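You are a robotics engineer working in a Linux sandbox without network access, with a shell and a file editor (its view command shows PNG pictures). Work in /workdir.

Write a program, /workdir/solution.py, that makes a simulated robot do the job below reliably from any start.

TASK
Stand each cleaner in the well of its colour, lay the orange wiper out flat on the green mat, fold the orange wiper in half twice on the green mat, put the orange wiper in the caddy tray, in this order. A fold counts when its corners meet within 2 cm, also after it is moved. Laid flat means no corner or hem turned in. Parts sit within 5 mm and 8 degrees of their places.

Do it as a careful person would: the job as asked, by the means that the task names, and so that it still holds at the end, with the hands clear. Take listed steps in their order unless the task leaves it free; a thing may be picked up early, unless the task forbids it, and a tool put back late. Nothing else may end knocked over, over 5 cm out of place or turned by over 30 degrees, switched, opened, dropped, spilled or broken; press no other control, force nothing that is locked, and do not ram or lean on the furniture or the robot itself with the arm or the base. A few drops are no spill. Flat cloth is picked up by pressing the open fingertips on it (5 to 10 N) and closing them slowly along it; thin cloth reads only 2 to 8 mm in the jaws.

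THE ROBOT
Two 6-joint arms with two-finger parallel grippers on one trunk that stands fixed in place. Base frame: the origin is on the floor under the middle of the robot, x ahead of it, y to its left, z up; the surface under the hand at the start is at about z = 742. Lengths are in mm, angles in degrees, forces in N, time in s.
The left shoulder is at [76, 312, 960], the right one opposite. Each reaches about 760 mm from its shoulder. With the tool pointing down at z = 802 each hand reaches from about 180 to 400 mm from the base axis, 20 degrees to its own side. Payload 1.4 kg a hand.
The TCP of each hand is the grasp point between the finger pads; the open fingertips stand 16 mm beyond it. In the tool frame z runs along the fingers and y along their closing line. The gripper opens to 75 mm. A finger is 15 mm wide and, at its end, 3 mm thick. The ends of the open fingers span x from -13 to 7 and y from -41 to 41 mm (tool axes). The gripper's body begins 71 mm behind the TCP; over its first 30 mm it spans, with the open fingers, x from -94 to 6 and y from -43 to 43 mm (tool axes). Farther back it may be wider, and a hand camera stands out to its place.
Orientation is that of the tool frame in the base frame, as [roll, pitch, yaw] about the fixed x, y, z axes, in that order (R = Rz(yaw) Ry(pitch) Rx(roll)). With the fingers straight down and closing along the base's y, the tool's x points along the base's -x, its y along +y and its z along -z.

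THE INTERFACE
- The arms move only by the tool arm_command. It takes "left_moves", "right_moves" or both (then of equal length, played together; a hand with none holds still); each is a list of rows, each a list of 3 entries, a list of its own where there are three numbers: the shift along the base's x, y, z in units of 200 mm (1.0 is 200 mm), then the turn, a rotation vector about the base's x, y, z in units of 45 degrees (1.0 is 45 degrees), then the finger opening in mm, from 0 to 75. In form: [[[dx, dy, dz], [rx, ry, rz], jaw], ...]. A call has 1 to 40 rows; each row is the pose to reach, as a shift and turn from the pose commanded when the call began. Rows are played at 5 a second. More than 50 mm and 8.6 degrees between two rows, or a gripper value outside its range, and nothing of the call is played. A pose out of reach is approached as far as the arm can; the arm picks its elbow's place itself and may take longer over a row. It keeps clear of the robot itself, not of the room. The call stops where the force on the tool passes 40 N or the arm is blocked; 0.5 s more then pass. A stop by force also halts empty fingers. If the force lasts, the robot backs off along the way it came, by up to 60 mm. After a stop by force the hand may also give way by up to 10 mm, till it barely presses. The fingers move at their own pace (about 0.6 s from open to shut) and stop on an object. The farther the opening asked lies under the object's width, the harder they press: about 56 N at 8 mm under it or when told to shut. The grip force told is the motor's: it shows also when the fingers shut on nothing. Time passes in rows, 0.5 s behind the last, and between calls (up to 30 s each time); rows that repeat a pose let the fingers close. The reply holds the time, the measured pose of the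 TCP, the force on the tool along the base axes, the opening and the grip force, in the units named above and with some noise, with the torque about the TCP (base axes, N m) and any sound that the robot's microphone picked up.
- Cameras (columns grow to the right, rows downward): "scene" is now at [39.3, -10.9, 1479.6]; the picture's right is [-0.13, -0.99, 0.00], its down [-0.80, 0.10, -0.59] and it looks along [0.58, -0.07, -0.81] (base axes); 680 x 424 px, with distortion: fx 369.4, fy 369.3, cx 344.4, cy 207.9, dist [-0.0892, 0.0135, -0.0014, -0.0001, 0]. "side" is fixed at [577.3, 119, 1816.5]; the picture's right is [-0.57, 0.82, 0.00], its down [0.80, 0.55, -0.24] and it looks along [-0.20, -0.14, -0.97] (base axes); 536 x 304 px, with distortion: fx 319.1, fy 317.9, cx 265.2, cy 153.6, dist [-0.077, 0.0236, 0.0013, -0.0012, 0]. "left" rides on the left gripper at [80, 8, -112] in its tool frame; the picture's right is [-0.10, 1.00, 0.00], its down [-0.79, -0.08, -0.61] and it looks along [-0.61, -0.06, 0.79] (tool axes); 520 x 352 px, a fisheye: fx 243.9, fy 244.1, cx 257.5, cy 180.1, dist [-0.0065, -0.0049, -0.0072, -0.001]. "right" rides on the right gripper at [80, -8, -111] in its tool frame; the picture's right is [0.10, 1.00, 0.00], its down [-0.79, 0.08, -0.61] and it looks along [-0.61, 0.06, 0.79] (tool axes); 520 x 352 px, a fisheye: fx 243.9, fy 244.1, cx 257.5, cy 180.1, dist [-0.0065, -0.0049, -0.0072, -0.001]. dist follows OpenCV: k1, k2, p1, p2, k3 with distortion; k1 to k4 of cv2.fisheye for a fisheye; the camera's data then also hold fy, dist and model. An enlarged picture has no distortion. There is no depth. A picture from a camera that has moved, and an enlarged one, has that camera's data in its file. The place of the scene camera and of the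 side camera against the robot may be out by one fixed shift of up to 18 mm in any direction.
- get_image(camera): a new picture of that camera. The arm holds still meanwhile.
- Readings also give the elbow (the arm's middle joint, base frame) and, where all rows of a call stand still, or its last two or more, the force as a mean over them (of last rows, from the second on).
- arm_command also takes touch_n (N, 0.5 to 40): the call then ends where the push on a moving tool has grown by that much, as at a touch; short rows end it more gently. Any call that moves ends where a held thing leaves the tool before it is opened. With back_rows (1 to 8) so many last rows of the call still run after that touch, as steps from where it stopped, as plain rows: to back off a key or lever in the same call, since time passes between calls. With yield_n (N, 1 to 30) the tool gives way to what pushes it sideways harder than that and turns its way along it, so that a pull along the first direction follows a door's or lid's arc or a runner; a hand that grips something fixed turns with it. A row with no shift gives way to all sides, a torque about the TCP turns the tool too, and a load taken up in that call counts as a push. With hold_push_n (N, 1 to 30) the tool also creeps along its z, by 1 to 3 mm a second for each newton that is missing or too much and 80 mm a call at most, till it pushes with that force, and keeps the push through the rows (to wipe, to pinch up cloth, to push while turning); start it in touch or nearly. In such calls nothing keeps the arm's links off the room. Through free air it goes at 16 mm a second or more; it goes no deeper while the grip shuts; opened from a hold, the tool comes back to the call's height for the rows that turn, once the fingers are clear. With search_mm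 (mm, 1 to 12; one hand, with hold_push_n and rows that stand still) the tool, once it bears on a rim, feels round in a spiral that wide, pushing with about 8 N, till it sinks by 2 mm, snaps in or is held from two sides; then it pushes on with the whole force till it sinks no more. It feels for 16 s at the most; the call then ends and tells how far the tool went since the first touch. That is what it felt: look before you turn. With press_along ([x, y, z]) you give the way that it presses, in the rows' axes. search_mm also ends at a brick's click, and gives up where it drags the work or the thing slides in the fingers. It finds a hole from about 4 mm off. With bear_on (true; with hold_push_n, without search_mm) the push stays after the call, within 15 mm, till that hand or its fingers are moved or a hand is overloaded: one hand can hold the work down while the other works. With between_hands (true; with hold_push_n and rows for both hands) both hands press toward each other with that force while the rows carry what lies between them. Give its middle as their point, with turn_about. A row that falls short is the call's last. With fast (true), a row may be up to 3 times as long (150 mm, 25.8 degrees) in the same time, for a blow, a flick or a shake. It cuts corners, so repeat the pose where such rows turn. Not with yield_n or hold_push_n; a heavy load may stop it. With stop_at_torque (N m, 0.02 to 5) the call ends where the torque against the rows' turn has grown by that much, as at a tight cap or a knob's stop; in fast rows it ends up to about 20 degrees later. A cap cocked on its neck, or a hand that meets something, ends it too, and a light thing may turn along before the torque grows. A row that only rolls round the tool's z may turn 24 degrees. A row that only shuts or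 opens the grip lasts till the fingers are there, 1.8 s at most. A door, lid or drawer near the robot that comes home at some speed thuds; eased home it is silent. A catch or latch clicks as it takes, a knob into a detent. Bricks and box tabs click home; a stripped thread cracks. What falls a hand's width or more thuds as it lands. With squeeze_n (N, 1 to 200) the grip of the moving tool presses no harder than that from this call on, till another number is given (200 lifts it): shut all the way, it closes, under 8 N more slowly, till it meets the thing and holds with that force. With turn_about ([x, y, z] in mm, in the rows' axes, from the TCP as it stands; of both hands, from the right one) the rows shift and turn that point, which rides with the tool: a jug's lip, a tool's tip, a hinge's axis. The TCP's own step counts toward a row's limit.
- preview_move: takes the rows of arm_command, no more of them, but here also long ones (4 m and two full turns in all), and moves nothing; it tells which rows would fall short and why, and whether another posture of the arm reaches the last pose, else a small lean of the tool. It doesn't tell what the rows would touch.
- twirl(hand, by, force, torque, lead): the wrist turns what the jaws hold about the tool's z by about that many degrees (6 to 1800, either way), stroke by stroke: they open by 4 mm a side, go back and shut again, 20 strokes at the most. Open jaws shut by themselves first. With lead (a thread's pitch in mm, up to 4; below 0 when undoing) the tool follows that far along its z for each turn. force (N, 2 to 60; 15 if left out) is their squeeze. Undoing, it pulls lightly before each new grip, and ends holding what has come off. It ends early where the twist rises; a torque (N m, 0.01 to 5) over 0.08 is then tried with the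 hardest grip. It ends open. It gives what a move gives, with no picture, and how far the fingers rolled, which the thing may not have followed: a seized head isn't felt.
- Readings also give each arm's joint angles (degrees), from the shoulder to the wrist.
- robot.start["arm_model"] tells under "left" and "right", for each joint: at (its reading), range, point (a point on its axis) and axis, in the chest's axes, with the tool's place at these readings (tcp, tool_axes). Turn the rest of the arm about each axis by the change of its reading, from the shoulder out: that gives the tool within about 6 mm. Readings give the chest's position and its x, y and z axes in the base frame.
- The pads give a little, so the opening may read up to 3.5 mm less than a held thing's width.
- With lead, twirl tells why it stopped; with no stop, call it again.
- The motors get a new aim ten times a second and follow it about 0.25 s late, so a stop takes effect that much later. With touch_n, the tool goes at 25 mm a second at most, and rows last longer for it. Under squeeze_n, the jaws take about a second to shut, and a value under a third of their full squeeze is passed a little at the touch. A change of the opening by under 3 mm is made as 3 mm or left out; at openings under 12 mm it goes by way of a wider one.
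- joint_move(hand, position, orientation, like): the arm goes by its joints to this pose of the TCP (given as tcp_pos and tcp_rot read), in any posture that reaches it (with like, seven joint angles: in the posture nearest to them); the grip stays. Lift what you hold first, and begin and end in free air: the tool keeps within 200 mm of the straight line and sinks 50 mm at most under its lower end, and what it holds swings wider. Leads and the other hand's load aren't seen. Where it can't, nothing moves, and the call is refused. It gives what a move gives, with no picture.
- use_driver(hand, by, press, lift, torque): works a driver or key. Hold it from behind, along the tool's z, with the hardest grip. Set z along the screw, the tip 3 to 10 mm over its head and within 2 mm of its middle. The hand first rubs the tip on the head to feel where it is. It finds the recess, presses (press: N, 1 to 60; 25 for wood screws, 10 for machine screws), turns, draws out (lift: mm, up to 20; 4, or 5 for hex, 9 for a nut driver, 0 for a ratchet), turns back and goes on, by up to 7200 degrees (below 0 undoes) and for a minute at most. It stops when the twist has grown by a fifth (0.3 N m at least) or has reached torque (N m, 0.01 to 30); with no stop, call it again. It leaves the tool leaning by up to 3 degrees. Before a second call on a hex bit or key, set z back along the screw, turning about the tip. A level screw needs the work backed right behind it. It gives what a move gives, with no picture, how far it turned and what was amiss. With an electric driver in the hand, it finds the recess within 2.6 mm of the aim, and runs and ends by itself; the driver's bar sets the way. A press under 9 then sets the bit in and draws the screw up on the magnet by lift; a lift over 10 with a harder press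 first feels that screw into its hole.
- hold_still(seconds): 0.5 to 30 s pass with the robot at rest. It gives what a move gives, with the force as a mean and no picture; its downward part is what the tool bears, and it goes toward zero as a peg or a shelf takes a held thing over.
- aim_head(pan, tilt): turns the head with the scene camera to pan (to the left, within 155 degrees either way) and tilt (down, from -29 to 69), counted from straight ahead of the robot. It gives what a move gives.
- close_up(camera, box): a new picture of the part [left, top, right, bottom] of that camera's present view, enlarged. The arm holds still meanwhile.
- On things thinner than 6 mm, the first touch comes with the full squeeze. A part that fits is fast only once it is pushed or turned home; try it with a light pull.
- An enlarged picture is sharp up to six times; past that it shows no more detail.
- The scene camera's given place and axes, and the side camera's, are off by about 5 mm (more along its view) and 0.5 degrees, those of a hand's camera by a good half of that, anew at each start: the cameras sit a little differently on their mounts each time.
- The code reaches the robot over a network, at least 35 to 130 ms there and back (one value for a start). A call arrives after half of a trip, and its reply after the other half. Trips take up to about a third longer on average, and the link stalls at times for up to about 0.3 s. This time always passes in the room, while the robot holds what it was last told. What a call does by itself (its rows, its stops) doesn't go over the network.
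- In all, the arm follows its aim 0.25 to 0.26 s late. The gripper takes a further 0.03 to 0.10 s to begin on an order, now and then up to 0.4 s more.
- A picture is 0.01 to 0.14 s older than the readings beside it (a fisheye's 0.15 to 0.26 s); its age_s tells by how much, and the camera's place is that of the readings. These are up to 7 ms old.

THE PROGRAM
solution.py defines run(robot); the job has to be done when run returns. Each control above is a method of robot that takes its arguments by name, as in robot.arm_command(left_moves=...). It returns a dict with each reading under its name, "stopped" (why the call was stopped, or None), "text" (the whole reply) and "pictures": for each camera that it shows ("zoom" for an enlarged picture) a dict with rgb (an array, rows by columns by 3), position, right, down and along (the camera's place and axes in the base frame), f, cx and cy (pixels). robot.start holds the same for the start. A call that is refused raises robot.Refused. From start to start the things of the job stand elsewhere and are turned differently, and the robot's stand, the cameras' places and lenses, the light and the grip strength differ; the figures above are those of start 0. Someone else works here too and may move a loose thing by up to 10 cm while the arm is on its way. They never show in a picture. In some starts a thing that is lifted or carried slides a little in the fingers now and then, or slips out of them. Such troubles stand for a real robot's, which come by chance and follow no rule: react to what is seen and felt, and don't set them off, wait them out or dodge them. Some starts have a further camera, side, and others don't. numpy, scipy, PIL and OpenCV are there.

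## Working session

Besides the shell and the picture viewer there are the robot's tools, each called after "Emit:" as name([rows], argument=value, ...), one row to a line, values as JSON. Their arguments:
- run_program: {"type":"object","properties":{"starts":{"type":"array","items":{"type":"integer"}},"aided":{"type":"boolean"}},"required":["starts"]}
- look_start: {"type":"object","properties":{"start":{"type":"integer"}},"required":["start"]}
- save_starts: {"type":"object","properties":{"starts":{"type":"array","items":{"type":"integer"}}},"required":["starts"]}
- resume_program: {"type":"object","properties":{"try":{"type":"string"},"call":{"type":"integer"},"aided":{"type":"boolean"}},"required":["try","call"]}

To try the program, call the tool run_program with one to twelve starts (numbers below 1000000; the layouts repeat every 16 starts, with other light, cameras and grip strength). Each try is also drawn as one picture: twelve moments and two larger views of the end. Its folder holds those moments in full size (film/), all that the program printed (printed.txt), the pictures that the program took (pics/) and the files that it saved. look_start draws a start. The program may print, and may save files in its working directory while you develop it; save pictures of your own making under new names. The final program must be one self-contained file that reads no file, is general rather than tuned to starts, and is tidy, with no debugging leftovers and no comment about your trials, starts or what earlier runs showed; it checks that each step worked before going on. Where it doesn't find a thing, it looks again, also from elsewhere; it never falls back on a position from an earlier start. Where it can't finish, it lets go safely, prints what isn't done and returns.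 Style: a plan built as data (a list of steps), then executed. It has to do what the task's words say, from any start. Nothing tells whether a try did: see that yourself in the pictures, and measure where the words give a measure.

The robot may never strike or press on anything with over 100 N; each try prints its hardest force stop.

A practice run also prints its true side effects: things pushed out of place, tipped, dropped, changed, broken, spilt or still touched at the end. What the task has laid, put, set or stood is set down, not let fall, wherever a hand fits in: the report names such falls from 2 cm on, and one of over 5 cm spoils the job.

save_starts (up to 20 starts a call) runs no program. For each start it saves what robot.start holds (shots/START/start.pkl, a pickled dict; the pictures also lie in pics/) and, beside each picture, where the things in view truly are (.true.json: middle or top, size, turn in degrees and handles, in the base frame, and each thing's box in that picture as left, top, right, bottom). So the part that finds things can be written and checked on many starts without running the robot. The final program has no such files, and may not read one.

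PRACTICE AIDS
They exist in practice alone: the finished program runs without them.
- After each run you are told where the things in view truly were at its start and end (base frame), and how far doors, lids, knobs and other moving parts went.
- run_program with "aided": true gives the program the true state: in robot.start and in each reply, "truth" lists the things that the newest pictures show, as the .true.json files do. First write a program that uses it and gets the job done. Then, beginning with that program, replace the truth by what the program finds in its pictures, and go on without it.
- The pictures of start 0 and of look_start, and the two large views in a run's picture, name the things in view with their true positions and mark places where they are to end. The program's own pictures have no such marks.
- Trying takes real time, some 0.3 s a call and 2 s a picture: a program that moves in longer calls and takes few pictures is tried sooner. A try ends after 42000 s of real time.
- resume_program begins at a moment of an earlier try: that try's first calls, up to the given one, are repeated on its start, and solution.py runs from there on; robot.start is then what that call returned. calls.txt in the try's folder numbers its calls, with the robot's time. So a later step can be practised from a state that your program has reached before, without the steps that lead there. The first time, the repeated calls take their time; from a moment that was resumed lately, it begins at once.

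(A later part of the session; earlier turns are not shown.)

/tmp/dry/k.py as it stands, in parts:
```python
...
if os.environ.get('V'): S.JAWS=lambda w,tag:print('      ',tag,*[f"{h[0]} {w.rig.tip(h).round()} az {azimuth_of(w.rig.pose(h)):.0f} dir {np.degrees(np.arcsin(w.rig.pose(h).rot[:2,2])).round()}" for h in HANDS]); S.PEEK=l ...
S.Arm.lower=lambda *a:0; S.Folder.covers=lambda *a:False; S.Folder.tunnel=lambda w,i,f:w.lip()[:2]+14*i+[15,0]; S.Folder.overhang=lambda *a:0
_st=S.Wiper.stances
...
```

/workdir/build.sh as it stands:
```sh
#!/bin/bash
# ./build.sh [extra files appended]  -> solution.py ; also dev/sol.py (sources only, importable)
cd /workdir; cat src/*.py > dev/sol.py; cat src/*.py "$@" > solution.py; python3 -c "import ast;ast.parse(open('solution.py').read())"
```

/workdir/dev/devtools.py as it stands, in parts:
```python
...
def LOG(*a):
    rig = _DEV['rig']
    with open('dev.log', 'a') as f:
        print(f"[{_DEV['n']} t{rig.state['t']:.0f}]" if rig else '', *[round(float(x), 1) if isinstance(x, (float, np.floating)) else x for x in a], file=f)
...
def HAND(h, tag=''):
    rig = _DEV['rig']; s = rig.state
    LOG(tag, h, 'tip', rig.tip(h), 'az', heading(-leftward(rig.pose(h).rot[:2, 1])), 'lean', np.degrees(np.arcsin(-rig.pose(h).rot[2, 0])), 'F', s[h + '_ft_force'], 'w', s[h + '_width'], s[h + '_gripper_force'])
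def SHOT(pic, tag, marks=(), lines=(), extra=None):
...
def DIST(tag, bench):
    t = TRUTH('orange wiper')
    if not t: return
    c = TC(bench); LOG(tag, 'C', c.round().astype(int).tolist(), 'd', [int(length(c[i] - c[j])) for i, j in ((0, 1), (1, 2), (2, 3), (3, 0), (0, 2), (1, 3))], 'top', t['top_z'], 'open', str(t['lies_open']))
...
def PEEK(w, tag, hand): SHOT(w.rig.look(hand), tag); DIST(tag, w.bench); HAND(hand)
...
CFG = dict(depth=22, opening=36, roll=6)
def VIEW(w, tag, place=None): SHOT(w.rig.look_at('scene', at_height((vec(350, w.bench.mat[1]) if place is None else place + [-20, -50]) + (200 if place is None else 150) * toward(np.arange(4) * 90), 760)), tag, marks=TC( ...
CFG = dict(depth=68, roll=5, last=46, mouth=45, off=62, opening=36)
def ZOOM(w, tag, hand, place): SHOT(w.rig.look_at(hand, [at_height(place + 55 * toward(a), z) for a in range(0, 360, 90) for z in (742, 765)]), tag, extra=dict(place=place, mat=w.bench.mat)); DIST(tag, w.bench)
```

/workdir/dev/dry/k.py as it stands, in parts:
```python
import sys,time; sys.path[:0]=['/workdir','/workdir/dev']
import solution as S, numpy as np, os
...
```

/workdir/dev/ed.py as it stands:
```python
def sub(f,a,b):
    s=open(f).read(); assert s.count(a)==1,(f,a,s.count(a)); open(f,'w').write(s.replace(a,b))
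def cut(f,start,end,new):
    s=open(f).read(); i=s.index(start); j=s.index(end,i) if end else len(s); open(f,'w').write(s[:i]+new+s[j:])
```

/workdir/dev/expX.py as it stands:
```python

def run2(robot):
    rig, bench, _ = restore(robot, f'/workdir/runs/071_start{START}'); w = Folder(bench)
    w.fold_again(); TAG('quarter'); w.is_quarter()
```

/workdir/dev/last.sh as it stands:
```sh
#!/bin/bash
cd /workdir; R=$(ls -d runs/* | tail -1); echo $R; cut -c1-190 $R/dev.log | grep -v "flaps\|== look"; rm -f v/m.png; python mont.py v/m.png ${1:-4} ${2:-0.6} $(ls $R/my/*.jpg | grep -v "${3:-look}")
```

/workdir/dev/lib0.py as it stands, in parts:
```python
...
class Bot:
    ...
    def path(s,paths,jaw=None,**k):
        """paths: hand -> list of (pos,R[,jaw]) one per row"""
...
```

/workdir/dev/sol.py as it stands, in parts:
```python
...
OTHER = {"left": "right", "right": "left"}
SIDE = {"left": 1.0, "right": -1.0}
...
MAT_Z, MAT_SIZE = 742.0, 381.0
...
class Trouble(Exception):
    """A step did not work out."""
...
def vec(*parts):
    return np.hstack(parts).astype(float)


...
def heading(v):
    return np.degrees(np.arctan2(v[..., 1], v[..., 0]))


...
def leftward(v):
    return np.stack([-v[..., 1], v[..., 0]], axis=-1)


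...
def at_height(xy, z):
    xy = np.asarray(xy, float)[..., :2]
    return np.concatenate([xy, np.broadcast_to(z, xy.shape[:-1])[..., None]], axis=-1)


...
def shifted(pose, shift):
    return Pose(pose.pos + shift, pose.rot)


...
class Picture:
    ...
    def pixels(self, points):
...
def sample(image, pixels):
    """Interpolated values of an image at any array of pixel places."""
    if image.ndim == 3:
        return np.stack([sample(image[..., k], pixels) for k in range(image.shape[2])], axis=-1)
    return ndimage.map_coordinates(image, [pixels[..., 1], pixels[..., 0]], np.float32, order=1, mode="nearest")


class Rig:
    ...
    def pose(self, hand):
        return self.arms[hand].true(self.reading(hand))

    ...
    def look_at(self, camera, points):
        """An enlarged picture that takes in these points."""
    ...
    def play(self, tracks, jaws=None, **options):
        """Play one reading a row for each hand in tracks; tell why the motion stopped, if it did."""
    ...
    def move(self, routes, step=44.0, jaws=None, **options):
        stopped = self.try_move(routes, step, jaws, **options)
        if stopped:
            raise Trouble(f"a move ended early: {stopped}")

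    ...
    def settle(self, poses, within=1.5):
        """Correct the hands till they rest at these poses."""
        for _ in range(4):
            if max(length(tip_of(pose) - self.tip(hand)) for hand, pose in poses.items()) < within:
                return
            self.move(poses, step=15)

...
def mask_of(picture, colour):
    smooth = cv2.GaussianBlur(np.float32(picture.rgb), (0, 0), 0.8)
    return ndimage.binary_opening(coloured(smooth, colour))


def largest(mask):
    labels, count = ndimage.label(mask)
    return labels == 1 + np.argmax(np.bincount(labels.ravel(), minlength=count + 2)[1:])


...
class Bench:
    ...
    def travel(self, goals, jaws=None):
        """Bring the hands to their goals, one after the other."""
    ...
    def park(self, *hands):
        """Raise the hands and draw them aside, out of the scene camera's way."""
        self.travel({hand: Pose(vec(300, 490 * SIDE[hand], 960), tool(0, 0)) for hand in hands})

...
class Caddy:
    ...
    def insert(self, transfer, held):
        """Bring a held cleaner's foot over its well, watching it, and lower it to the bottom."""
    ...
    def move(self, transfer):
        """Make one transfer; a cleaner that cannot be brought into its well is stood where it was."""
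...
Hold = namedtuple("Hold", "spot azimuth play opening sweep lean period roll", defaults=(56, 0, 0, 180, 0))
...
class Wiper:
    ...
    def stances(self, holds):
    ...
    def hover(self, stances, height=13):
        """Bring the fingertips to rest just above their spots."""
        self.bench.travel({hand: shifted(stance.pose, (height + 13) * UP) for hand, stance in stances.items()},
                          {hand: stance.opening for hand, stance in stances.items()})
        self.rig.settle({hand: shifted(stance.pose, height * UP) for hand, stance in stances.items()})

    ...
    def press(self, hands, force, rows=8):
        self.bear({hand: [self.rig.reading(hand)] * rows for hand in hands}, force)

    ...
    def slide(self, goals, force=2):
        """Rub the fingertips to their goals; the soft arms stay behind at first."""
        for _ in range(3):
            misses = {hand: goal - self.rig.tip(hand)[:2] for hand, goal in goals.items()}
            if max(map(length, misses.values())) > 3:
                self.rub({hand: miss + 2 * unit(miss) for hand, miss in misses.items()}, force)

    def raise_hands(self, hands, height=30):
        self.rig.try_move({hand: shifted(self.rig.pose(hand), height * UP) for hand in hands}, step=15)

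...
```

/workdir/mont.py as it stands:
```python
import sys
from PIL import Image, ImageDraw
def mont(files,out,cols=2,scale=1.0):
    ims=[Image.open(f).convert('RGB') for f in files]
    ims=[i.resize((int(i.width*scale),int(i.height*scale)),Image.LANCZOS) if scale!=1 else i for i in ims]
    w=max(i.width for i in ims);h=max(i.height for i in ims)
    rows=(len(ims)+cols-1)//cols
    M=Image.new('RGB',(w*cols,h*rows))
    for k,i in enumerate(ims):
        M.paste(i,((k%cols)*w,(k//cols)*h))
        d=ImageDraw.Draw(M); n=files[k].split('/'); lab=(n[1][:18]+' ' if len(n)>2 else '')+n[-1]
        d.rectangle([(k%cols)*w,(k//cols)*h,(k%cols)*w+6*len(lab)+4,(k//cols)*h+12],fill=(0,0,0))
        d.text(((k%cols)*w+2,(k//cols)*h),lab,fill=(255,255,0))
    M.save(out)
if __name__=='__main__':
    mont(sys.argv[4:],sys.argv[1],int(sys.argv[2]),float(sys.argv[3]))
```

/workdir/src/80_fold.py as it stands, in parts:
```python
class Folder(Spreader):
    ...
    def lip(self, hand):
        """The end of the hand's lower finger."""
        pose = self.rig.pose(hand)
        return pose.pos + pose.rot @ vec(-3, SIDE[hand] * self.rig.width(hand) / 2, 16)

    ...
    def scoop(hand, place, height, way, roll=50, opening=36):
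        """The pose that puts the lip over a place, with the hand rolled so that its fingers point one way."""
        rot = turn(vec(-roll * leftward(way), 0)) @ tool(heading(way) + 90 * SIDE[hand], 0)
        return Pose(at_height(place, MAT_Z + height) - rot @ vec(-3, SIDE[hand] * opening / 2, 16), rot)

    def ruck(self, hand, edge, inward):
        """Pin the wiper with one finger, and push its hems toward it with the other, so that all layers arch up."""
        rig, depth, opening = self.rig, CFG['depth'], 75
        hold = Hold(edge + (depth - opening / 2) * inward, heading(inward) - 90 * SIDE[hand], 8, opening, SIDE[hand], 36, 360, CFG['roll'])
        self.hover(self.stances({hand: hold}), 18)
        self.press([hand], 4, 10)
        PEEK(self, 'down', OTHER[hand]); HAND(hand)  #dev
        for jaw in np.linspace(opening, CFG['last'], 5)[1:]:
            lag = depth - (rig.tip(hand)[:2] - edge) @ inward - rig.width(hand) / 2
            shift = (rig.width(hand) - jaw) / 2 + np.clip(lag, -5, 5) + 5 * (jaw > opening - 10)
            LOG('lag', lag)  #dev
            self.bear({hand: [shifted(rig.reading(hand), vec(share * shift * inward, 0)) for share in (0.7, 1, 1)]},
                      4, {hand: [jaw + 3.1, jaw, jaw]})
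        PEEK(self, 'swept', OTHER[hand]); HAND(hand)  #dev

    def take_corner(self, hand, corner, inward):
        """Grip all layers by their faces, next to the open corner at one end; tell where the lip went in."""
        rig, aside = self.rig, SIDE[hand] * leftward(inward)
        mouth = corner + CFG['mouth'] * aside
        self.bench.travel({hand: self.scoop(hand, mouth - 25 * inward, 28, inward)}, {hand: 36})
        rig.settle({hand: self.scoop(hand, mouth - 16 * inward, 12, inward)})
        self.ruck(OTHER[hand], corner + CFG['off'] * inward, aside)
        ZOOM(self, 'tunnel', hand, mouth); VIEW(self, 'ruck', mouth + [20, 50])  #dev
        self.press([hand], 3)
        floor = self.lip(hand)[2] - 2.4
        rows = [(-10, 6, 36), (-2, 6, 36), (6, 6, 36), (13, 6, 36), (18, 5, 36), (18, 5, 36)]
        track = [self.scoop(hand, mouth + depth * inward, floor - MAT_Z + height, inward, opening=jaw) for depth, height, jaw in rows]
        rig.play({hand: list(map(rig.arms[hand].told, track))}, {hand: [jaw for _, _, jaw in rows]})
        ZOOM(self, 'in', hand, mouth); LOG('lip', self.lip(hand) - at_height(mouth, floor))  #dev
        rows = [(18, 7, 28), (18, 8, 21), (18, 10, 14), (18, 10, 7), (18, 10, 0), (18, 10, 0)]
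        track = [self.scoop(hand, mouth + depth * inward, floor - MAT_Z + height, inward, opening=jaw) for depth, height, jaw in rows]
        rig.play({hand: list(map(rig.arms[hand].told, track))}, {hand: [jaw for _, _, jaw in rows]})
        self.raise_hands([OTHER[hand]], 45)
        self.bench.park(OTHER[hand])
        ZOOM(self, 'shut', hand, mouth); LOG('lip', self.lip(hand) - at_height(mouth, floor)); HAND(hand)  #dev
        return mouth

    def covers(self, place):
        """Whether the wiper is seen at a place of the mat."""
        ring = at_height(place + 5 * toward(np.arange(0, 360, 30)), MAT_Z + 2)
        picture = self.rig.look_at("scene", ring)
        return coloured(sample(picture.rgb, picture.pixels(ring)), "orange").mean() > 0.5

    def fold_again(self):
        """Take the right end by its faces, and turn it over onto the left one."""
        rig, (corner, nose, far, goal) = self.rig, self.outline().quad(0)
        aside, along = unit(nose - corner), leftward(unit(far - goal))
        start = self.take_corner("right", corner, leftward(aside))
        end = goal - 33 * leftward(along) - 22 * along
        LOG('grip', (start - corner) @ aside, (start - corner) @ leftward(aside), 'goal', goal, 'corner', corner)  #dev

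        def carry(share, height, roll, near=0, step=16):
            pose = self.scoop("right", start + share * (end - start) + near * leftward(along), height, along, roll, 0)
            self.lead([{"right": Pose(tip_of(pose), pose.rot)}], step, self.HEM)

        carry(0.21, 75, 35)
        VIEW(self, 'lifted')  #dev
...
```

View /workdir/v/m.png

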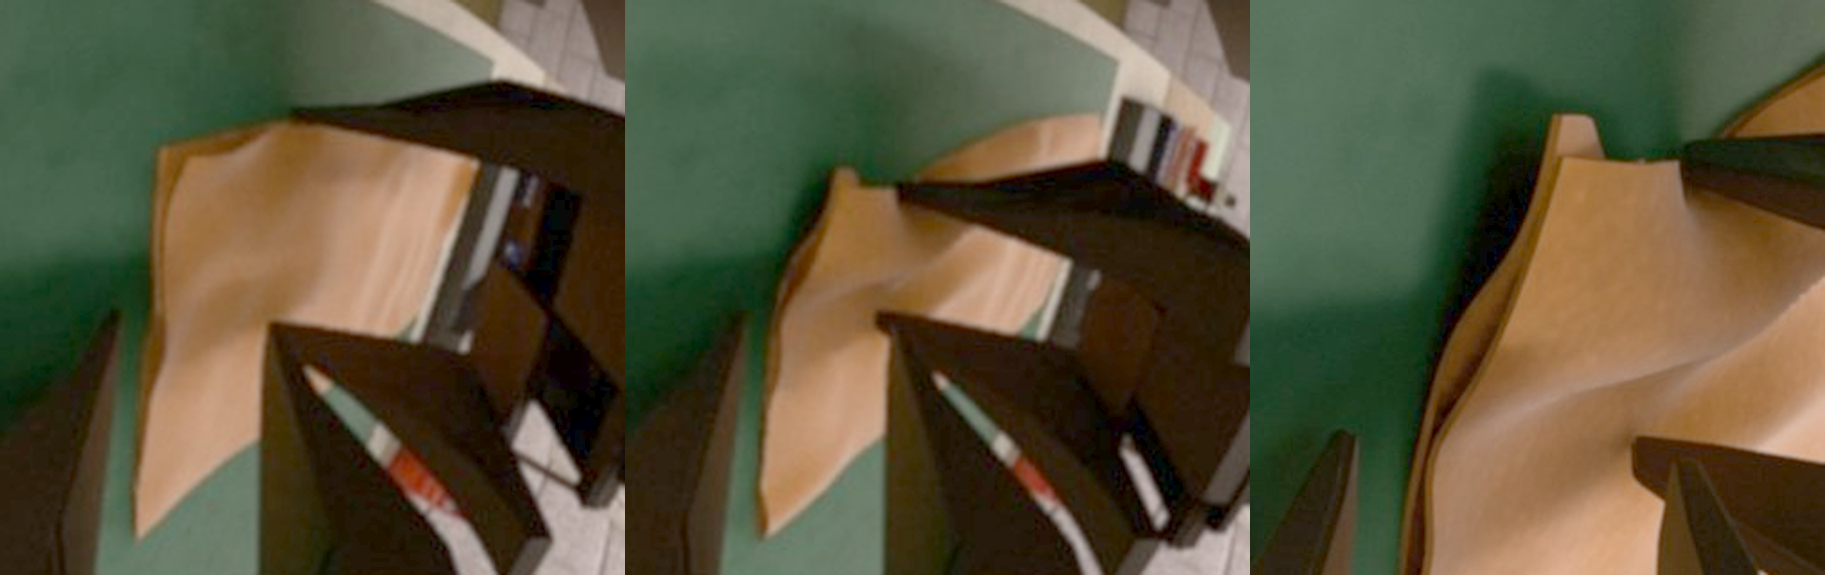

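```bash
cd /workdir && cat > /tmp/e.py <<'EOF'
import sys; sys.path.insert(0,'/workdir/dev')
from ed import *
f='/workdir/src/80_fold.py'
sub(f,"""        ZOOM(self, 'tunnel', hand, mouth); VIEW(self, 'ruck', mouth + [20, 50])  #dev
""","""        ZOOM(self, 'tunnel', hand, mouth)  #dev
        for _ in range(CFG['lifts']):
            rig.move({OTHER[hand]: shifted(rig.pose(OTHER[hand]), vec(3 * aside, 9))}, 5)
            ZOOM(self, 'raised', hand, mouth); HAND(OTHER[hand])  #dev
""")
sub(f,"end = goal - 33 * leftward(along)","end = goal - CFG['side'] * leftward(along)")
EOF
python /tmp/e.py; echo "CFG.update(mouth=26, side=16, lifts=2)" >> dev/devtools.py; ./build.sh dev/devtools.py dev/setup.py dev/expX.py
```

```text
(no output)
```

Emit:
resume_program(try="071_start89", call=163, aided=true)

```text
start 89: the program ran to its end; ended at 388 s after 42 calls; force stops 0; side effects: none; picture: runs/073_start89/film.png
truly, at the start (base frame, mm): contact cleaner can middle [624.0, 85.0, 802.0], turned 12.0 degrees; alcohol bottle middle [555.0, 56.0, 790.0], turned 8.0 degrees; swab tube middle [574.0, 169.0, 785.0], turned -34.0 degrees; grease pen middle [667.0, 160.0, 795.0], turned -120.0 degrees; orange wiper middle [423.0, -177.0, 762.0], its own corners [[484.0, -103.0, 751.0], [480.0, -197.0, 743.0], [365.0, -209.0, 743.0], [421.0, -99.0, 752.0]], 22% lying open; green mat top [410.0, -195.0, 742.0], turned 90.0 degrees; caddy tray top [344.0, 130.0, 744.0], turned 90.0 degrees; blue lead middle [344.0, 433.0, 743.0]; brown lead middle [344.0, 535.0, 743.0]; black lead middle [344.0, 331.0, 743.0]; blue plug middle [472.0, 457.0, 746.0], turned -90.0 degrees; blue plug middle [472.0, 409.0, 746.0], turned -90.0 degrees; brown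 plug middle [472.0, 511.0, 746.0], turned -90.0 degrees; black plug middle [472.0, 355.0, 746.0], turned -90.0 degrees; brown plug middle [472.0, 559.0, 746.0], turned -90.0 degrees; black plug middle [472.0, 307.0, 746.0], turned -90.0 degrees
truly, at the end (base frame, mm): contact cleaner can middle [624.0, 85.0, 802.0], turned 12.0 degrees; alcohol bottle middle [555.0, 56.0, 790.0], turned 8.0 degrees; swab tube middle [574.0, 169.0, 785.0], turned -34.0 degrees; grease pen middle [667.0, 160.0, 795.0], turned -120.0 degrees; orange wiper middle [329.0, -108.0, 750.0], its own corners [[268.0, -35.0, 745.0], [267.0, -29.0, 749.0], [253.0, -44.0, 756.0], [263.0, -41.0, 743.0]], 25% lying open; green mat top [410.0, -195.0, 742.0], turned 90.0 degrees; caddy tray top [344.0, 130.0, 744.0], turned 90.0 degrees; brown lead middle [344.0, 535.0, 743.0]; blue lead middle [344.0, 433.0, 743.0]; brown plug middle [472.0, 511.0, 746.0], turned -90.0 degrees; black lead middle [344.0, 331.0, 743.0]; blue plug middle [472.0, 457.0, 746.0], turned -90.0 degrees; brown plug middle [472.0, 559.0, 746.0], turned -90.0 degrees; blue plug middle [472.0, 409.0, 746.0], turned -90.0 degrees; black plug middle [472.0, 355.0, 746.0], turned -90.0 degrees; blue work t-shirt middle [424.0, -716.0, 786.0], its own corners (two of the hem, then the upper outer ends) [[522.0, -759.0, 742.0], [490.0, -740.0, 741.0], [520.0, -676.0, 770.0], [520.0, -691.0, 744.0]], the middle of its top edge [365.0, -695.0, 819.0], 12% lying open
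```

```bash
cd /workdir && dev/last.sh 4 0.6 "look\|down\|swept" | grep -v "lag\|down C"
```

```text
runs/073_start89
[7 t348]  right tip [ 295.7 -349.   768.8] az 3.3 lean 0.2 F [0.0, 0.5, 1.8] w 36.4 0.0
[7 t348]  left tip [ 299.9 -279.4  751.3] az -87.3 lean 36.0 F [-2.0, 8.9, 6.1] w 74.9 0.1
[12 t355] swept C [[264, -50, 745], [283, -335, 756], [281, -337, 752], [265, -50, 743]] d [285, 4, 287, 2, 287, 285] top 763.0 open 0.48
[12 t355]  right tip [ 295.7 -349.   768.8] az 3.3 lean 0.2 F [-1.1, 0.7, 0.5] w 36.4 0.0
[12 t355]  left tip [ 316.5 -281.1  749. ] az -87.5 lean 36.4 F [-4.4, 8.9, 5.6] w 45.4 0.3
[13 t355] tunnel C [[264, -50, 745], [283, -335, 756], [281, -337, 752], [265, -50, 743]] d [285, 4, 287, 2, 287, 285] top 763.0 open 0.48
[15 t356] raised C [[264, -50, 745], [292, -335, 760], [285, -334, 749], [265, -50, 743]] d [286, 13, 284, 2, 284, 286] top 773.0 open 0.48
[15 t356]  left tip [ 323.8 -281.8  755.1] az -87.3 lean 36.4 F [-2.6, 6.3, 0.9] w 45.4 0.0
[17 t358] raised C [[264, -50, 745], [294, -334, 759], [285, -334, 748], [265, -49, 743]] d [285, 14, 285, 2, 284, 286] top 775.0 open 0.47
[17 t358]  left tip [ 327.5 -280.7  760.3] az -87.3 lean 36.1 F [1.9, -2.6, -0.8] w 45.4 0.1
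[20 t362] in C [[264, -50, 745], [294, -333, 759], [284, -334, 749], [265, -49, 743]] d [284, 14, 285, 2, 284, 285] top 775.0 open 0.47
[20 t362] lip [ 0.7 16.3  2.7]
[24 t371] shut C [[263, -53, 744], [289, -335, 766], [281, -331, 761], [264, -52, 743]] d [284, 10, 280, 1, 279, 285] top 770.0 open 0.47
[24 t371] lip [-1.8 20.6 12.2]
[24 t371]  right tip [ 295.  -322.7  757.5] az 1.7 lean -0.4 F [-1.0, 0.5, 1.9] w 2.5 39.2
[24 t371] grip 26.0 0.0 goal [260.1 -47.1] corner [ 273.8 -343.6]
[26 t373] lifted C [[263, -52, 745], [287, -297, 827], [279, -295, 821], [264, -52, 743]] d [259, 10, 255, 2, 255, 260] top 833.0 open 0.42
[31 t379] held C [[266, -49, 746], [250, -81, 783], [243, -83, 779], [264, -52, 743]] d [51, 8, 51, 4, 52, 51] top 793.0 open 0.26
[31 t379]  right tip [258.1 -82.7 772.4] az 1.7 lean 0.3 F [-1.6, -1.8, 1.5] w 2.5 39.6
[33 t380] held C [[272, -43, 746], [263, -66, 780], [256, -67, 775], [266, -51, 743]] d [42, 8, 37, 10, 40, 40] top 789.0 open 0.24
[33 t380]  right tip [272.6 -67.3 768.4] az 0.9 lean 0.4 F [-2.6, -3.1, 1.2] w 2.5 40.2
[38 t388] == quarter 0.243 C [[269, -45, 745], [268, -39, 749], [254, -54, 756], [264, -51, 743]] d [7, 21, 16, 8, 20, 14] top 779.0 open 0.25
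[39 t388] quarter? [144.3 141.7 146.4 151.3] [7.8 3.  0.8 4.9]
```

View /workdir/v/m.png

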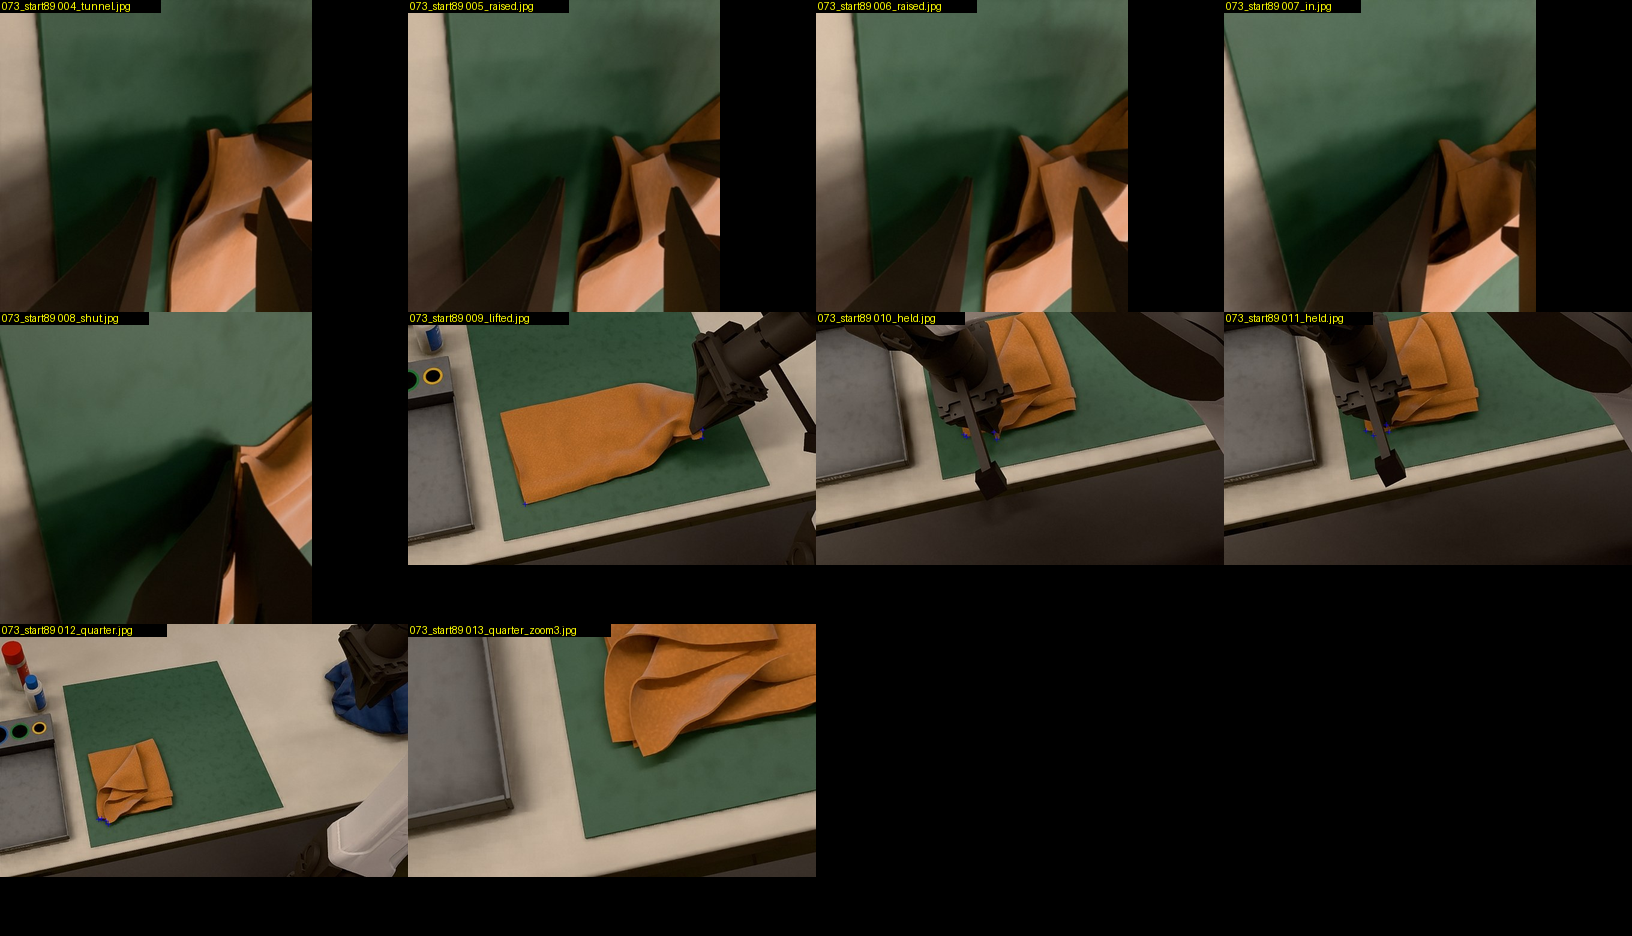

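```bash
cd /workdir && cat > /tmp/e.py <<'EOF'
import sys; sys.path.insert(0,'/workdir/dev')
from ed import *
f='/workdir/src/80_fold.py'
cut(f,'    def ruck(self','    def covers(self',
'''    def ruck(self, hand, edge, inward):
        """Push the hems inward with one finger and raise them on it, so that all layers arch up."""
        hold = Hold(edge + 30 * inward, heading(inward) - 90 * SIDE[hand], 8, 75, SIDE[hand], 38, 360, CFG['roll'])
        self.hover(self.stances({hand: hold}), 22)
        self.press([hand], 4, 10)
        HAND(hand, 'down')  #dev
        self.slide({hand: hold.spot + CFG['push'] * inward}, 4)
        ZOOM(self, 'pushed', OTHER[hand], edge + 45 * inward - 50 * SIDE[hand] * leftward(inward)); HAND(hand)  #dev
        self.rig.settle({hand: shifted(self.rig.pose(hand), vec(CFG['more'] * inward, CFG['lift']))}, 4)
        HAND(hand, 'raised')  #dev

    def tunnel(self, hand, corner, inward, floor):
        """The place farthest from the corner where the lowest edge is raised enough for the lip, or None."""
        aside, spans = SIDE[hand] * leftward(inward), np.arange(20, 125)
        grid = at_height(corner + np.arange(-10, 70, 0.5)[:, None] * inward + spans[:, None, None] * aside, floor)
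        picture = self.rig.look_at(hand, grid[::13, ::26])
        cloth = sample(np.float32(largest(mask_of(picture, "orange"))), picture.pixels(grid)) > 0.5
        rays = grid[np.arange(len(grid)), cloth.argmax(axis=1)][cloth.any(axis=1)] - picture.pos
        if len(rays) < 30:
            raise Trouble(f"the {hand} hand's camera does not show the wiper")
        edge = picture.pos + rays * (np.percentile(rays[:, :2] @ inward, 15) / (rays[:, :2] @ inward))[:, None]
        rise = ndimage.minimum_filter1d(edge[:, 2] - floor, 21, mode="constant")
        k = np.argmax(np.minimum(rise, 7) + 0.03 * np.arange(len(rise)))
        SHOT(picture, 'tunnel', lines=[edge], marks=[edge[k], at_height(edge[k], floor)], extra=dict(edge=edge, floor=floor, corner=corner, inward=inward)); LOG('tunnel', (edge[k, :2] - corner) @ np.array([aside, inward]).T, rise[k], rise.max(), (edge[::8, 2] - floor).round()); DIST('tunnel', self.bench)  #dev
        return edge[k, :2] if rise[k] > 4.5 else None

    def take_corner(self, hand, corner, inward):
        """Grip all layers by their faces, next to the open corner at one end; tell where the lip went in."""
        rig, aside = self.rig, SIDE[hand] * leftward(inward)
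        before = corner + 55 * aside - 16 * inward
        self.bench.travel({hand: self.scoop(hand, before, 28, inward)}, {hand: 36})
        rig.settle({hand: self.scoop(hand, before, 12, inward)})
        self.press([hand], 3)
        floor = self.lip(hand)[2] - 2.4
        rig.settle({hand: self.scoop(hand, before, floor - MAT_Z + 8, inward)}, 3)
        self.ruck(OTHER[hand], corner + CFG['off'] * inward, aside)
        mouth = self.tunnel(hand, corner, inward, floor)
        if mouth is None:
            raise Trouble("the end of the wiper does not rise from the mat")
        for rows in ([(-10, 6, 36), (-2, 6, 36), (6, 6, 36), (13, 6, 36), (18, 5, 36), (18, 5, 36)],
                     [(17, 7, 28), (16, 8, 21), (15, 10, 14), (15, 10, 7), (15, 10, 0), (15, 10, 0)]):
            track = [self.scoop(hand, mouth + depth * inward, floor - MAT_Z + height, inward, opening=jaw) for depth, height, jaw in rows]
            rig.play({hand: list(map(rig.arms[hand].told, track))}, {hand: [jaw for _, _, jaw in rows]})
            ZOOM(self, 'in', hand, mouth); LOG('lip', self.lip(hand) - at_height(mouth, floor))  #dev
        rig.move({OTHER[hand]: [shifted(rig.pose(OTHER[hand]), vec(-back * aside, up)) for back, up in ((25, 5), (30, 45))]}, 15)
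        self.bench.park(OTHER[hand])
        ZOOM(self, 'shut', hand, mouth); HAND(hand)  #dev
        return mouth

''')
sub(f,"end = goal - CFG['side'] * leftward(along)","end = goal - ((start - corner) @ aside - CFG['side']) * leftward(along)")
EOF
python /tmp/e.py; echo "CFG.update(side=5, roll=8, push=24, more=14, lift=14)" >> dev/devtools.py; ./build.sh dev/devtools.py dev/setup.py dev/expX.py; cd /tmp/dry; sed -i 's/S.Folder.tunnel=lambda w,i,f:w.lip()\[:2\]+14\*i+\[15,0\]/S.Folder.tunnel=lambda w,h,c,i,f:c+[55,0]/' k.py;  python k.py fold2
```

```text
(360, -95)
   fold2 43 s cpu 1 room/clear/gap/limb/tilt [  3  26  20  97 -50]     r[ 329 -261  806]
(410, -245)
   fold2 42 s cpu 2 room/clear/gap/limb/tilt [-11  30  16  29 -50] l[ 347 -315  779]    r[ 329 -384  769]
(360, -245)
   fold2 42 s cpu 2 room/clear/gap/limb/tilt [-11  20  16  29 -50] l[ 347 -315  779]    r[ 329 -384  769]
(360, -45)
   fold2 43 s cpu 2 room/clear/gap/limb/tilt [  5  32  20  99 -50]     
(360, -195)
   fold2 43 s cpu 1 room/clear/gap/limb/tilt [ 15  23  20  60 -50]     r[ 329 -341  769]
(410, -145)
   fold2 43 s cpu 2 room/clear/gap/limb/tilt [ 14  27  20  67 -50]     r[ 329 -311  806]
```

Emit:
resume_program(try="071_start89", call=163, aided=true)

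```text
start 89: the program ran to its end; ended at 388 s after 42 calls; force stops 0; side effects: none; picture: runs/074_start89/film.png
truly, at the start (base frame, mm): contact cleaner can middle [624.0, 85.0, 802.0], turned 12.0 degrees; alcohol bottle middle [555.0, 56.0, 790.0], turned 8.0 degrees; swab tube middle [574.0, 169.0, 785.0], turned -34.0 degrees; grease pen middle [667.0, 160.0, 795.0], turned -120.0 degrees; orange wiper middle [423.0, -177.0, 762.0], its own corners [[484.0, -103.0, 751.0], [480.0, -197.0, 743.0], [365.0, -209.0, 743.0], [421.0, -99.0, 752.0]], 22% lying open; green mat top [410.0, -195.0, 742.0], turned 90.0 degrees; caddy tray top [344.0, 130.0, 744.0], turned 90.0 degrees; blue lead middle [344.0, 433.0, 743.0]; brown lead middle [344.0, 535.0, 743.0]; black lead middle [344.0, 331.0, 743.0]; blue plug middle [472.0, 457.0, 746.0], turned -90.0 degrees; blue plug middle [472.0, 409.0, 746.0], turned -90.0 degrees; brown plug middle [472.0, 511.0, 746.0], turned -90.0 degrees; black plug middle [472.0, 355.0, 746.0], turned -90.0 degrees; brown plug middle [472.0, 559.0, 746.0], turned -90.0 degrees; black plug middle [472.0, 307.0, 746.0], turned -90.0 degrees
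truly, at the end (base frame, mm): contact cleaner can middle [624.0, 85.0, 802.0], turned 12.0 degrees; alcohol bottle middle [555.0, 56.0, 790.0], turned 8.0 degrees; swab tube middle [574.0, 169.0, 785.0], turned -34.0 degrees; grease pen middle [667.0, 160.0, 795.0], turned -120.0 degrees; orange wiper middle [326.0, -104.0, 751.0], its own corners [[266.0, -35.0, 744.0], [263.0, -24.0, 748.0], [267.0, -35.0, 765.0], [262.0, -44.0, 743.0]], 25% lying open; green mat top [410.0, -195.0, 742.0], turned 90.0 degrees; caddy tray top [344.0, 130.0, 744.0], turned 90.0 degrees; brown lead middle [344.0, 535.0, 743.0]; blue lead middle [344.0, 433.0, 743.0]; black lead middle [344.0, 331.0, 743.0]; brown plug middle [472.0, 511.0, 746.0], turned -90.0 degrees; blue plug middle [472.0, 457.0, 746.0], turned -90.0 degrees; brown plug middle [472.0, 559.0, 746.0], turned -90.0 degrees; blue plug middle [472.0, 409.0, 746.0], turned -90.0 degrees; black plug middle [472.0, 355.0, 746.0], turned -90.0 degrees; blue work t-shirt middle [424.0, -716.0, 786.0], its own corners (two of the hem, then the upper outer ends) [[522.0, -759.0, 742.0], [490.0, -740.0, 741.0], [520.0, -676.0, 770.0], [520.0, -691.0, 744.0]], the middle of its top edge [365.0, -695.0, 819.0], 12% lying open
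```

```bash
cd /workdir && dev/last.sh 4 0.6 "look\|down\|swept" | grep -v "lag\|down C"
```

```text
runs/074_start89
[9 t352] down left tip [ 300.  -280.8  754.4] az -87.5 lean 37.7 F [-0.5, 4.0, 6.8] w 74.9 0.1
[12 t355] pushed C [[264, -47, 745], [280, -337, 751], [279, -339, 748], [265, -48, 743]] d [290, 3, 291, 2, 292, 289] top 760.0 open 0.49
[12 t355]  left tip [ 324.6 -281.6  751.2] az -88.5 lean 38.6 F [-5.4, 6.7, 4.7] w 74.9 0.4
[16 t359] raised left tip [ 339.6 -285.4  772.2] az -88.5 lean 39.4 F [-2.4, 6.4, 0.2] w 74.9 0.0
[17 t359] tunnel [36.8  3.5] 20.6 20.6 [16. 16. 20. 21. 21. 21.  1.  1.  0.  0.  0.  0.  0.  0.]
[17 t359] tunnel C [[264, -49, 744], [291, -327, 746], [296, -328, 743], [265, -49, 743]] d [279, 5, 280, 1, 280, 279] top 774.0 open 0.47
[19 t361] in C [[264, -49, 744], [289, -327, 748], [294, -328, 743], [265, -49, 743]] d [279, 7, 280, 1, 280, 279] top 773.0 open 0.47
[19 t361] lip [-3.1 16.9  5. ]
[21 t363] in C [[263, -55, 744], [290, -332, 770], [296, -336, 752], [264, -54, 743]] d [279, 19, 283, 1, 283, 280] top 770.0 open 0.47
[21 t363] lip [ 2.4 16.1 11.4]
[24 t370] shut C [[263, -55, 744], [290, -332, 770], [296, -335, 752], [264, -54, 743]] d [279, 19, 282, 1, 282, 280] top 770.0 open 0.47
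[24 t370]  right tip [ 309.9 -323.1  756.8] az 1.8 lean -0.2 F [-2.1, 2.7, 1.0] w 2.5 53.9
[24 t370] grip 36.8 3.5 goal [260.1 -47.1] corner [ 273.8 -343.6]
[26 t372] lifted C [[263, -54, 745], [285, -289, 833], [291, -300, 816], [264, -54, 743]] d [251, 21, 258, 2, 257, 252] top 833.0 open 0.43
[31 t378] held C [[264, -51, 745], [254, -69, 783], [257, -88, 782], [264, -54, 743]] d [43, 19, 52, 3, 52, 43] top 790.0 open 0.24
[31 t378]  right tip [273.7 -80.1 774.2] az 1.9 lean 0.2 F [-1.1, -2.6, 2.3] w 2.5 54.1
[33 t380] held C [[270, -44, 744], [268, -54, 776], [271, -73, 776], [263, -53, 743]] d [33, 19, 39, 11, 43, 33] top 792.0 open 0.22
[33 t380]  right tip [289.9 -66.9 767.7] az 1.4 lean 0.5 F [-3.0, -1.9, 1.1] w 2.5 54.5
[38 t388] == quarter 0.235 C [[267, -45, 744], [264, -34, 748], [268, -45, 765], [263, -54, 743]] d [12, 20, 24, 9, 21, 20] top 785.0 open 0.25
[39 t388] quarter? [149.4 120.7 149.4 156.2] [8.1 0.6 0.7 5.5]
```

View /workdir/v/m.png

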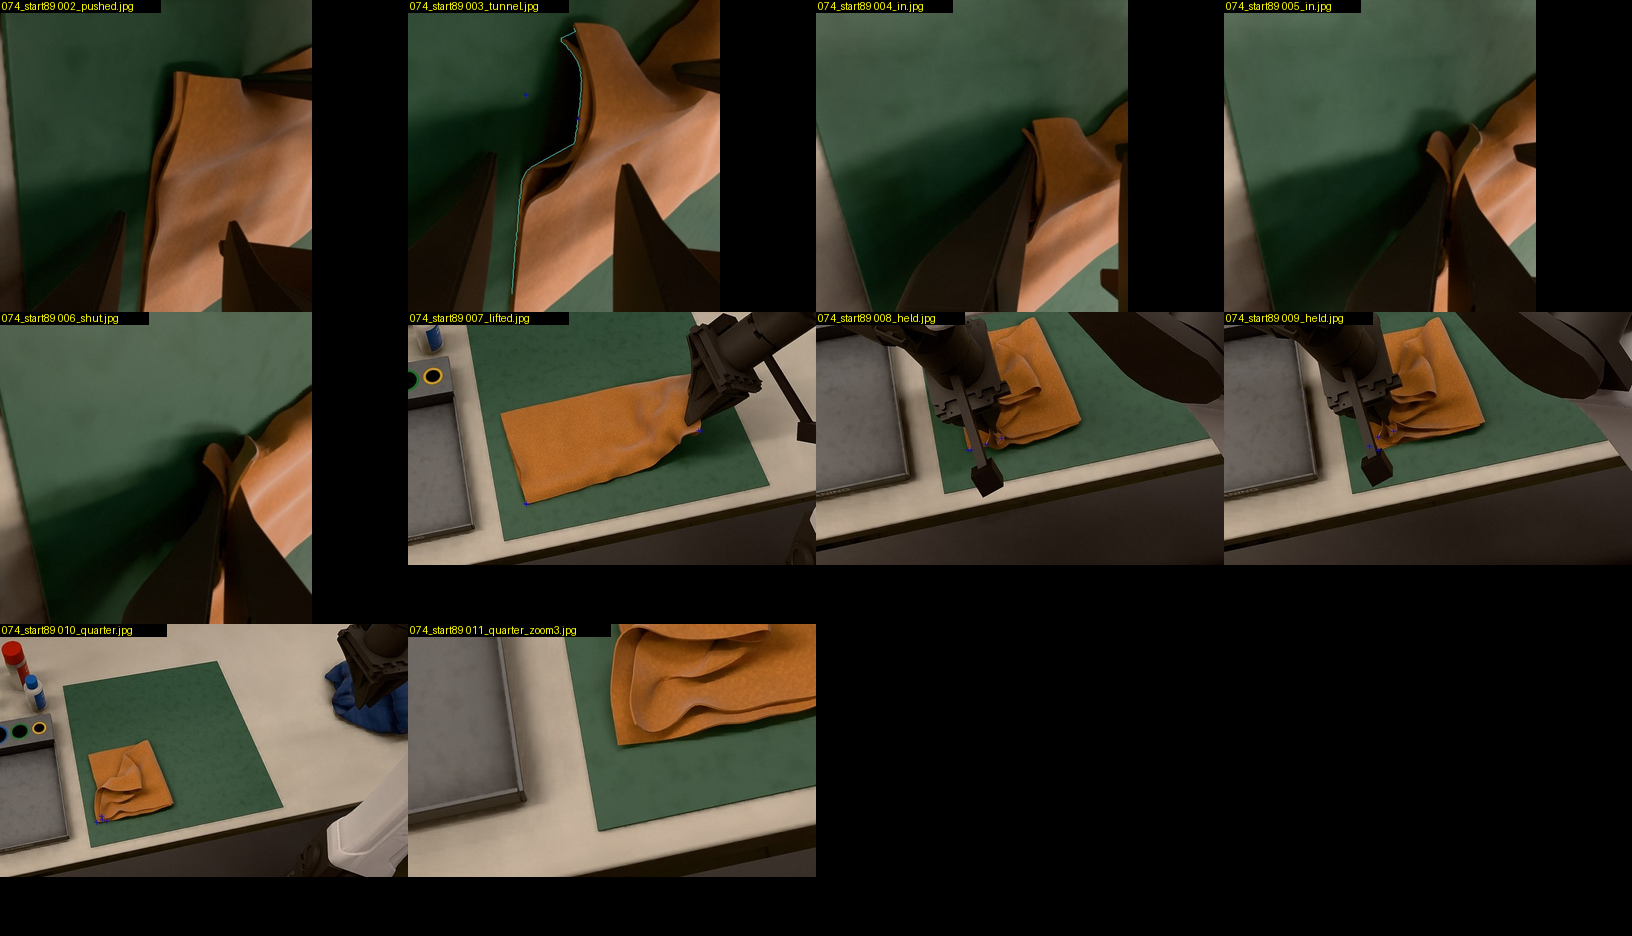

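```bash
cd /workdir && cat > /tmp/e.py <<'EOF'
import sys; sys.path.insert(0,'/workdir/dev')
from ed import *
f='/workdir/src/80_fold.py'
cut(f,'    def ruck(self','    def tunnel(self',
'''    def ruck(self, hand, edge, inward):
        """Push the hems inward with one finger while the other keeps them down, so that all layers arch up behind it."""
        opening = CFG['opening']
        hold = Hold(edge + (opening / 2 - CFG['gap']) * inward, heading(inward) - 90 * SIDE[hand], 8, opening, SIDE[hand], 4, 360, CFG['roll'])
        self.hover(self.stances({hand: hold}), 14)
        self.press([hand], 4, 10)
        PEEK(self, 'down', hand)  #dev
        self.slide({hand: hold.spot + CFG['push'] * inward}, 4)
        PEEK(self, 'pushed', hand)  #dev
        self.raise_hands([hand], 45)

''')
sub(f,"k = np.argmax(np.minimum(rise, 7) + 0.03 * np.arange(len(rise)))","k = np.argmax(np.minimum(rise, 7) - 0.08 * abs((edge[:, :2] - corner) @ aside - 68))")
sub(f,"spans = SIDE[hand] * leftward(inward), np.arange(20, 125)","spans = SIDE[hand] * leftward(inward), np.arange(25, 135)")
sub(f,"""        before = corner + 55 * aside - 16 * inward
""","""        before = corner + 70 * aside - 16 * inward
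        self.ruck(hand, corner + CFG['off'] * inward, aside)
""")
sub(f,"""        self.ruck(OTHER[hand], corner + CFG['off'] * inward, aside)
""","")
cut(f,"        rig.move({OTHER[hand]: [shifted","        return mouth","        HAND(hand)  #dev\n")
EOF
python /tmp/e.py; echo "CFG.update(side=9, roll=10, push=24, gap=5, opening=24, off=16)" >> dev/devtools.py; ./build.sh dev/devtools.py dev/setup.py dev/expX.py
```

```text
(no output)
```

Emit:
resume_program(try="071_start89", call=163, aided=true)

```text
start 89: the program ran to its end; ended at 358 s after 19 calls; force stops 0; side effects: none; picture: runs/075_start89/film.png
truly, at the start (base frame, mm): contact cleaner can middle [624.0, 85.0, 802.0], turned 12.0 degrees; alcohol bottle middle [555.0, 56.0, 790.0], turned 8.0 degrees; swab tube middle [574.0, 169.0, 785.0], turned -34.0 degrees; grease pen middle [667.0, 160.0, 795.0], turned -120.0 degrees; orange wiper middle [423.0, -177.0, 762.0], its own corners [[484.0, -103.0, 751.0], [480.0, -197.0, 743.0], [365.0, -209.0, 743.0], [421.0, -99.0, 752.0]], 22% lying open; green mat top [410.0, -195.0, 742.0], turned 90.0 degrees; caddy tray top [344.0, 130.0, 744.0], turned 90.0 degrees; blue lead middle [344.0, 433.0, 743.0]; brown lead middle [344.0, 535.0, 743.0]; black lead middle [344.0, 331.0, 743.0]; blue plug middle [472.0, 457.0, 746.0], turned -90.0 degrees; blue plug middle [472.0, 409.0, 746.0], turned -90.0 degrees; brown plug middle [472.0, 511.0, 746.0], turned -90.0 degrees; black plug middle [472.0, 355.0, 746.0], turned -90.0 degrees; brown plug middle [472.0, 559.0, 746.0], turned -90.0 degrees; black plug middle [472.0, 307.0, 746.0], turned -90.0 degrees
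truly, at the end (base frame, mm): contact cleaner can middle [624.0, 85.0, 802.0], turned 12.0 degrees; alcohol bottle middle [555.0, 56.0, 790.0], turned 8.0 degrees; swab tube middle [574.0, 169.0, 785.0], turned -34.0 degrees; grease pen middle [667.0, 160.0, 795.0], turned -120.0 degrees; orange wiper middle [340.0, -183.0, 745.0], its own corners [[263.0, -39.0, 745.0], [291.0, -330.0, 748.0], [295.0, -333.0, 743.0], [264.0, -39.0, 743.0]], 49% lying open; green mat top [410.0, -195.0, 742.0], turned 90.0 degrees; caddy tray top [344.0, 130.0, 744.0], turned 90.0 degrees; brown lead middle [344.0, 535.0, 743.0]; blue lead middle [344.0, 433.0, 743.0]; black lead middle [344.0, 331.0, 743.0]; brown plug middle [472.0, 511.0, 746.0], turned -90.0 degrees; blue plug middle [472.0, 457.0, 746.0], turned -90.0 degrees; brown plug middle [472.0, 559.0, 746.0], turned -90.0 degrees; blue plug middle [472.0, 409.0, 746.0], turned -90.0 degrees; black plug middle [472.0, 355.0, 746.0], turned -90.0 degrees; black plug middle [472.0, 307.0, 746.0], turned -90.0 degrees
```

```bash
cd /workdir && dev/last.sh 4 0.6 "look" | grep -v "lag\|down C"
```

```text
runs/075_start89
[5 t343]  right tip [ 279.5 -326.9  748.2] az 93.0 lean 3.7 F [-2.3, 1.0, 12.4] w 24.1 0.0
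[8 t346] pushed C [[264, -49, 745], [305, -341, 748], [296, -342, 744], [265, -48, 743]] d [294, 9, 295, 2, 294, 295] top 762.0 open 0.49
[8 t346]  right tip [ 306.9 -326.3  747.7] az 92.6 lean 3.8 F [-5.0, 2.8, 14.2] w 24.5 1.0
[16 t357] tunnel [52.2  5.5] 2.9 2.9 [-0.  0.  1.  3.  8. 14.  1.  0.  0.  0.  1.  0.  0.  0.]
[16 t357] tunnel C [[264, -49, 745], [292, -340, 748], [296, -343, 743], [265, -49, 743]] d [292, 7, 295, 2, 295, 292] top 758.0 open 0.49
[16 t357] TROUBLE the end of the wiper does not rise from the mat
[16 t357] end left tip [301.6 490.2 949.5] az -0.2 lean -0.3 F [2.7, 2.2, 0.8] w 30.2 0.1
[16 t357] end right tip [ 343.1 -346.5  764.6] az 3.4 lean 0.8 F [0.3, -0.2, -1.7] w 36.4 0.0
```

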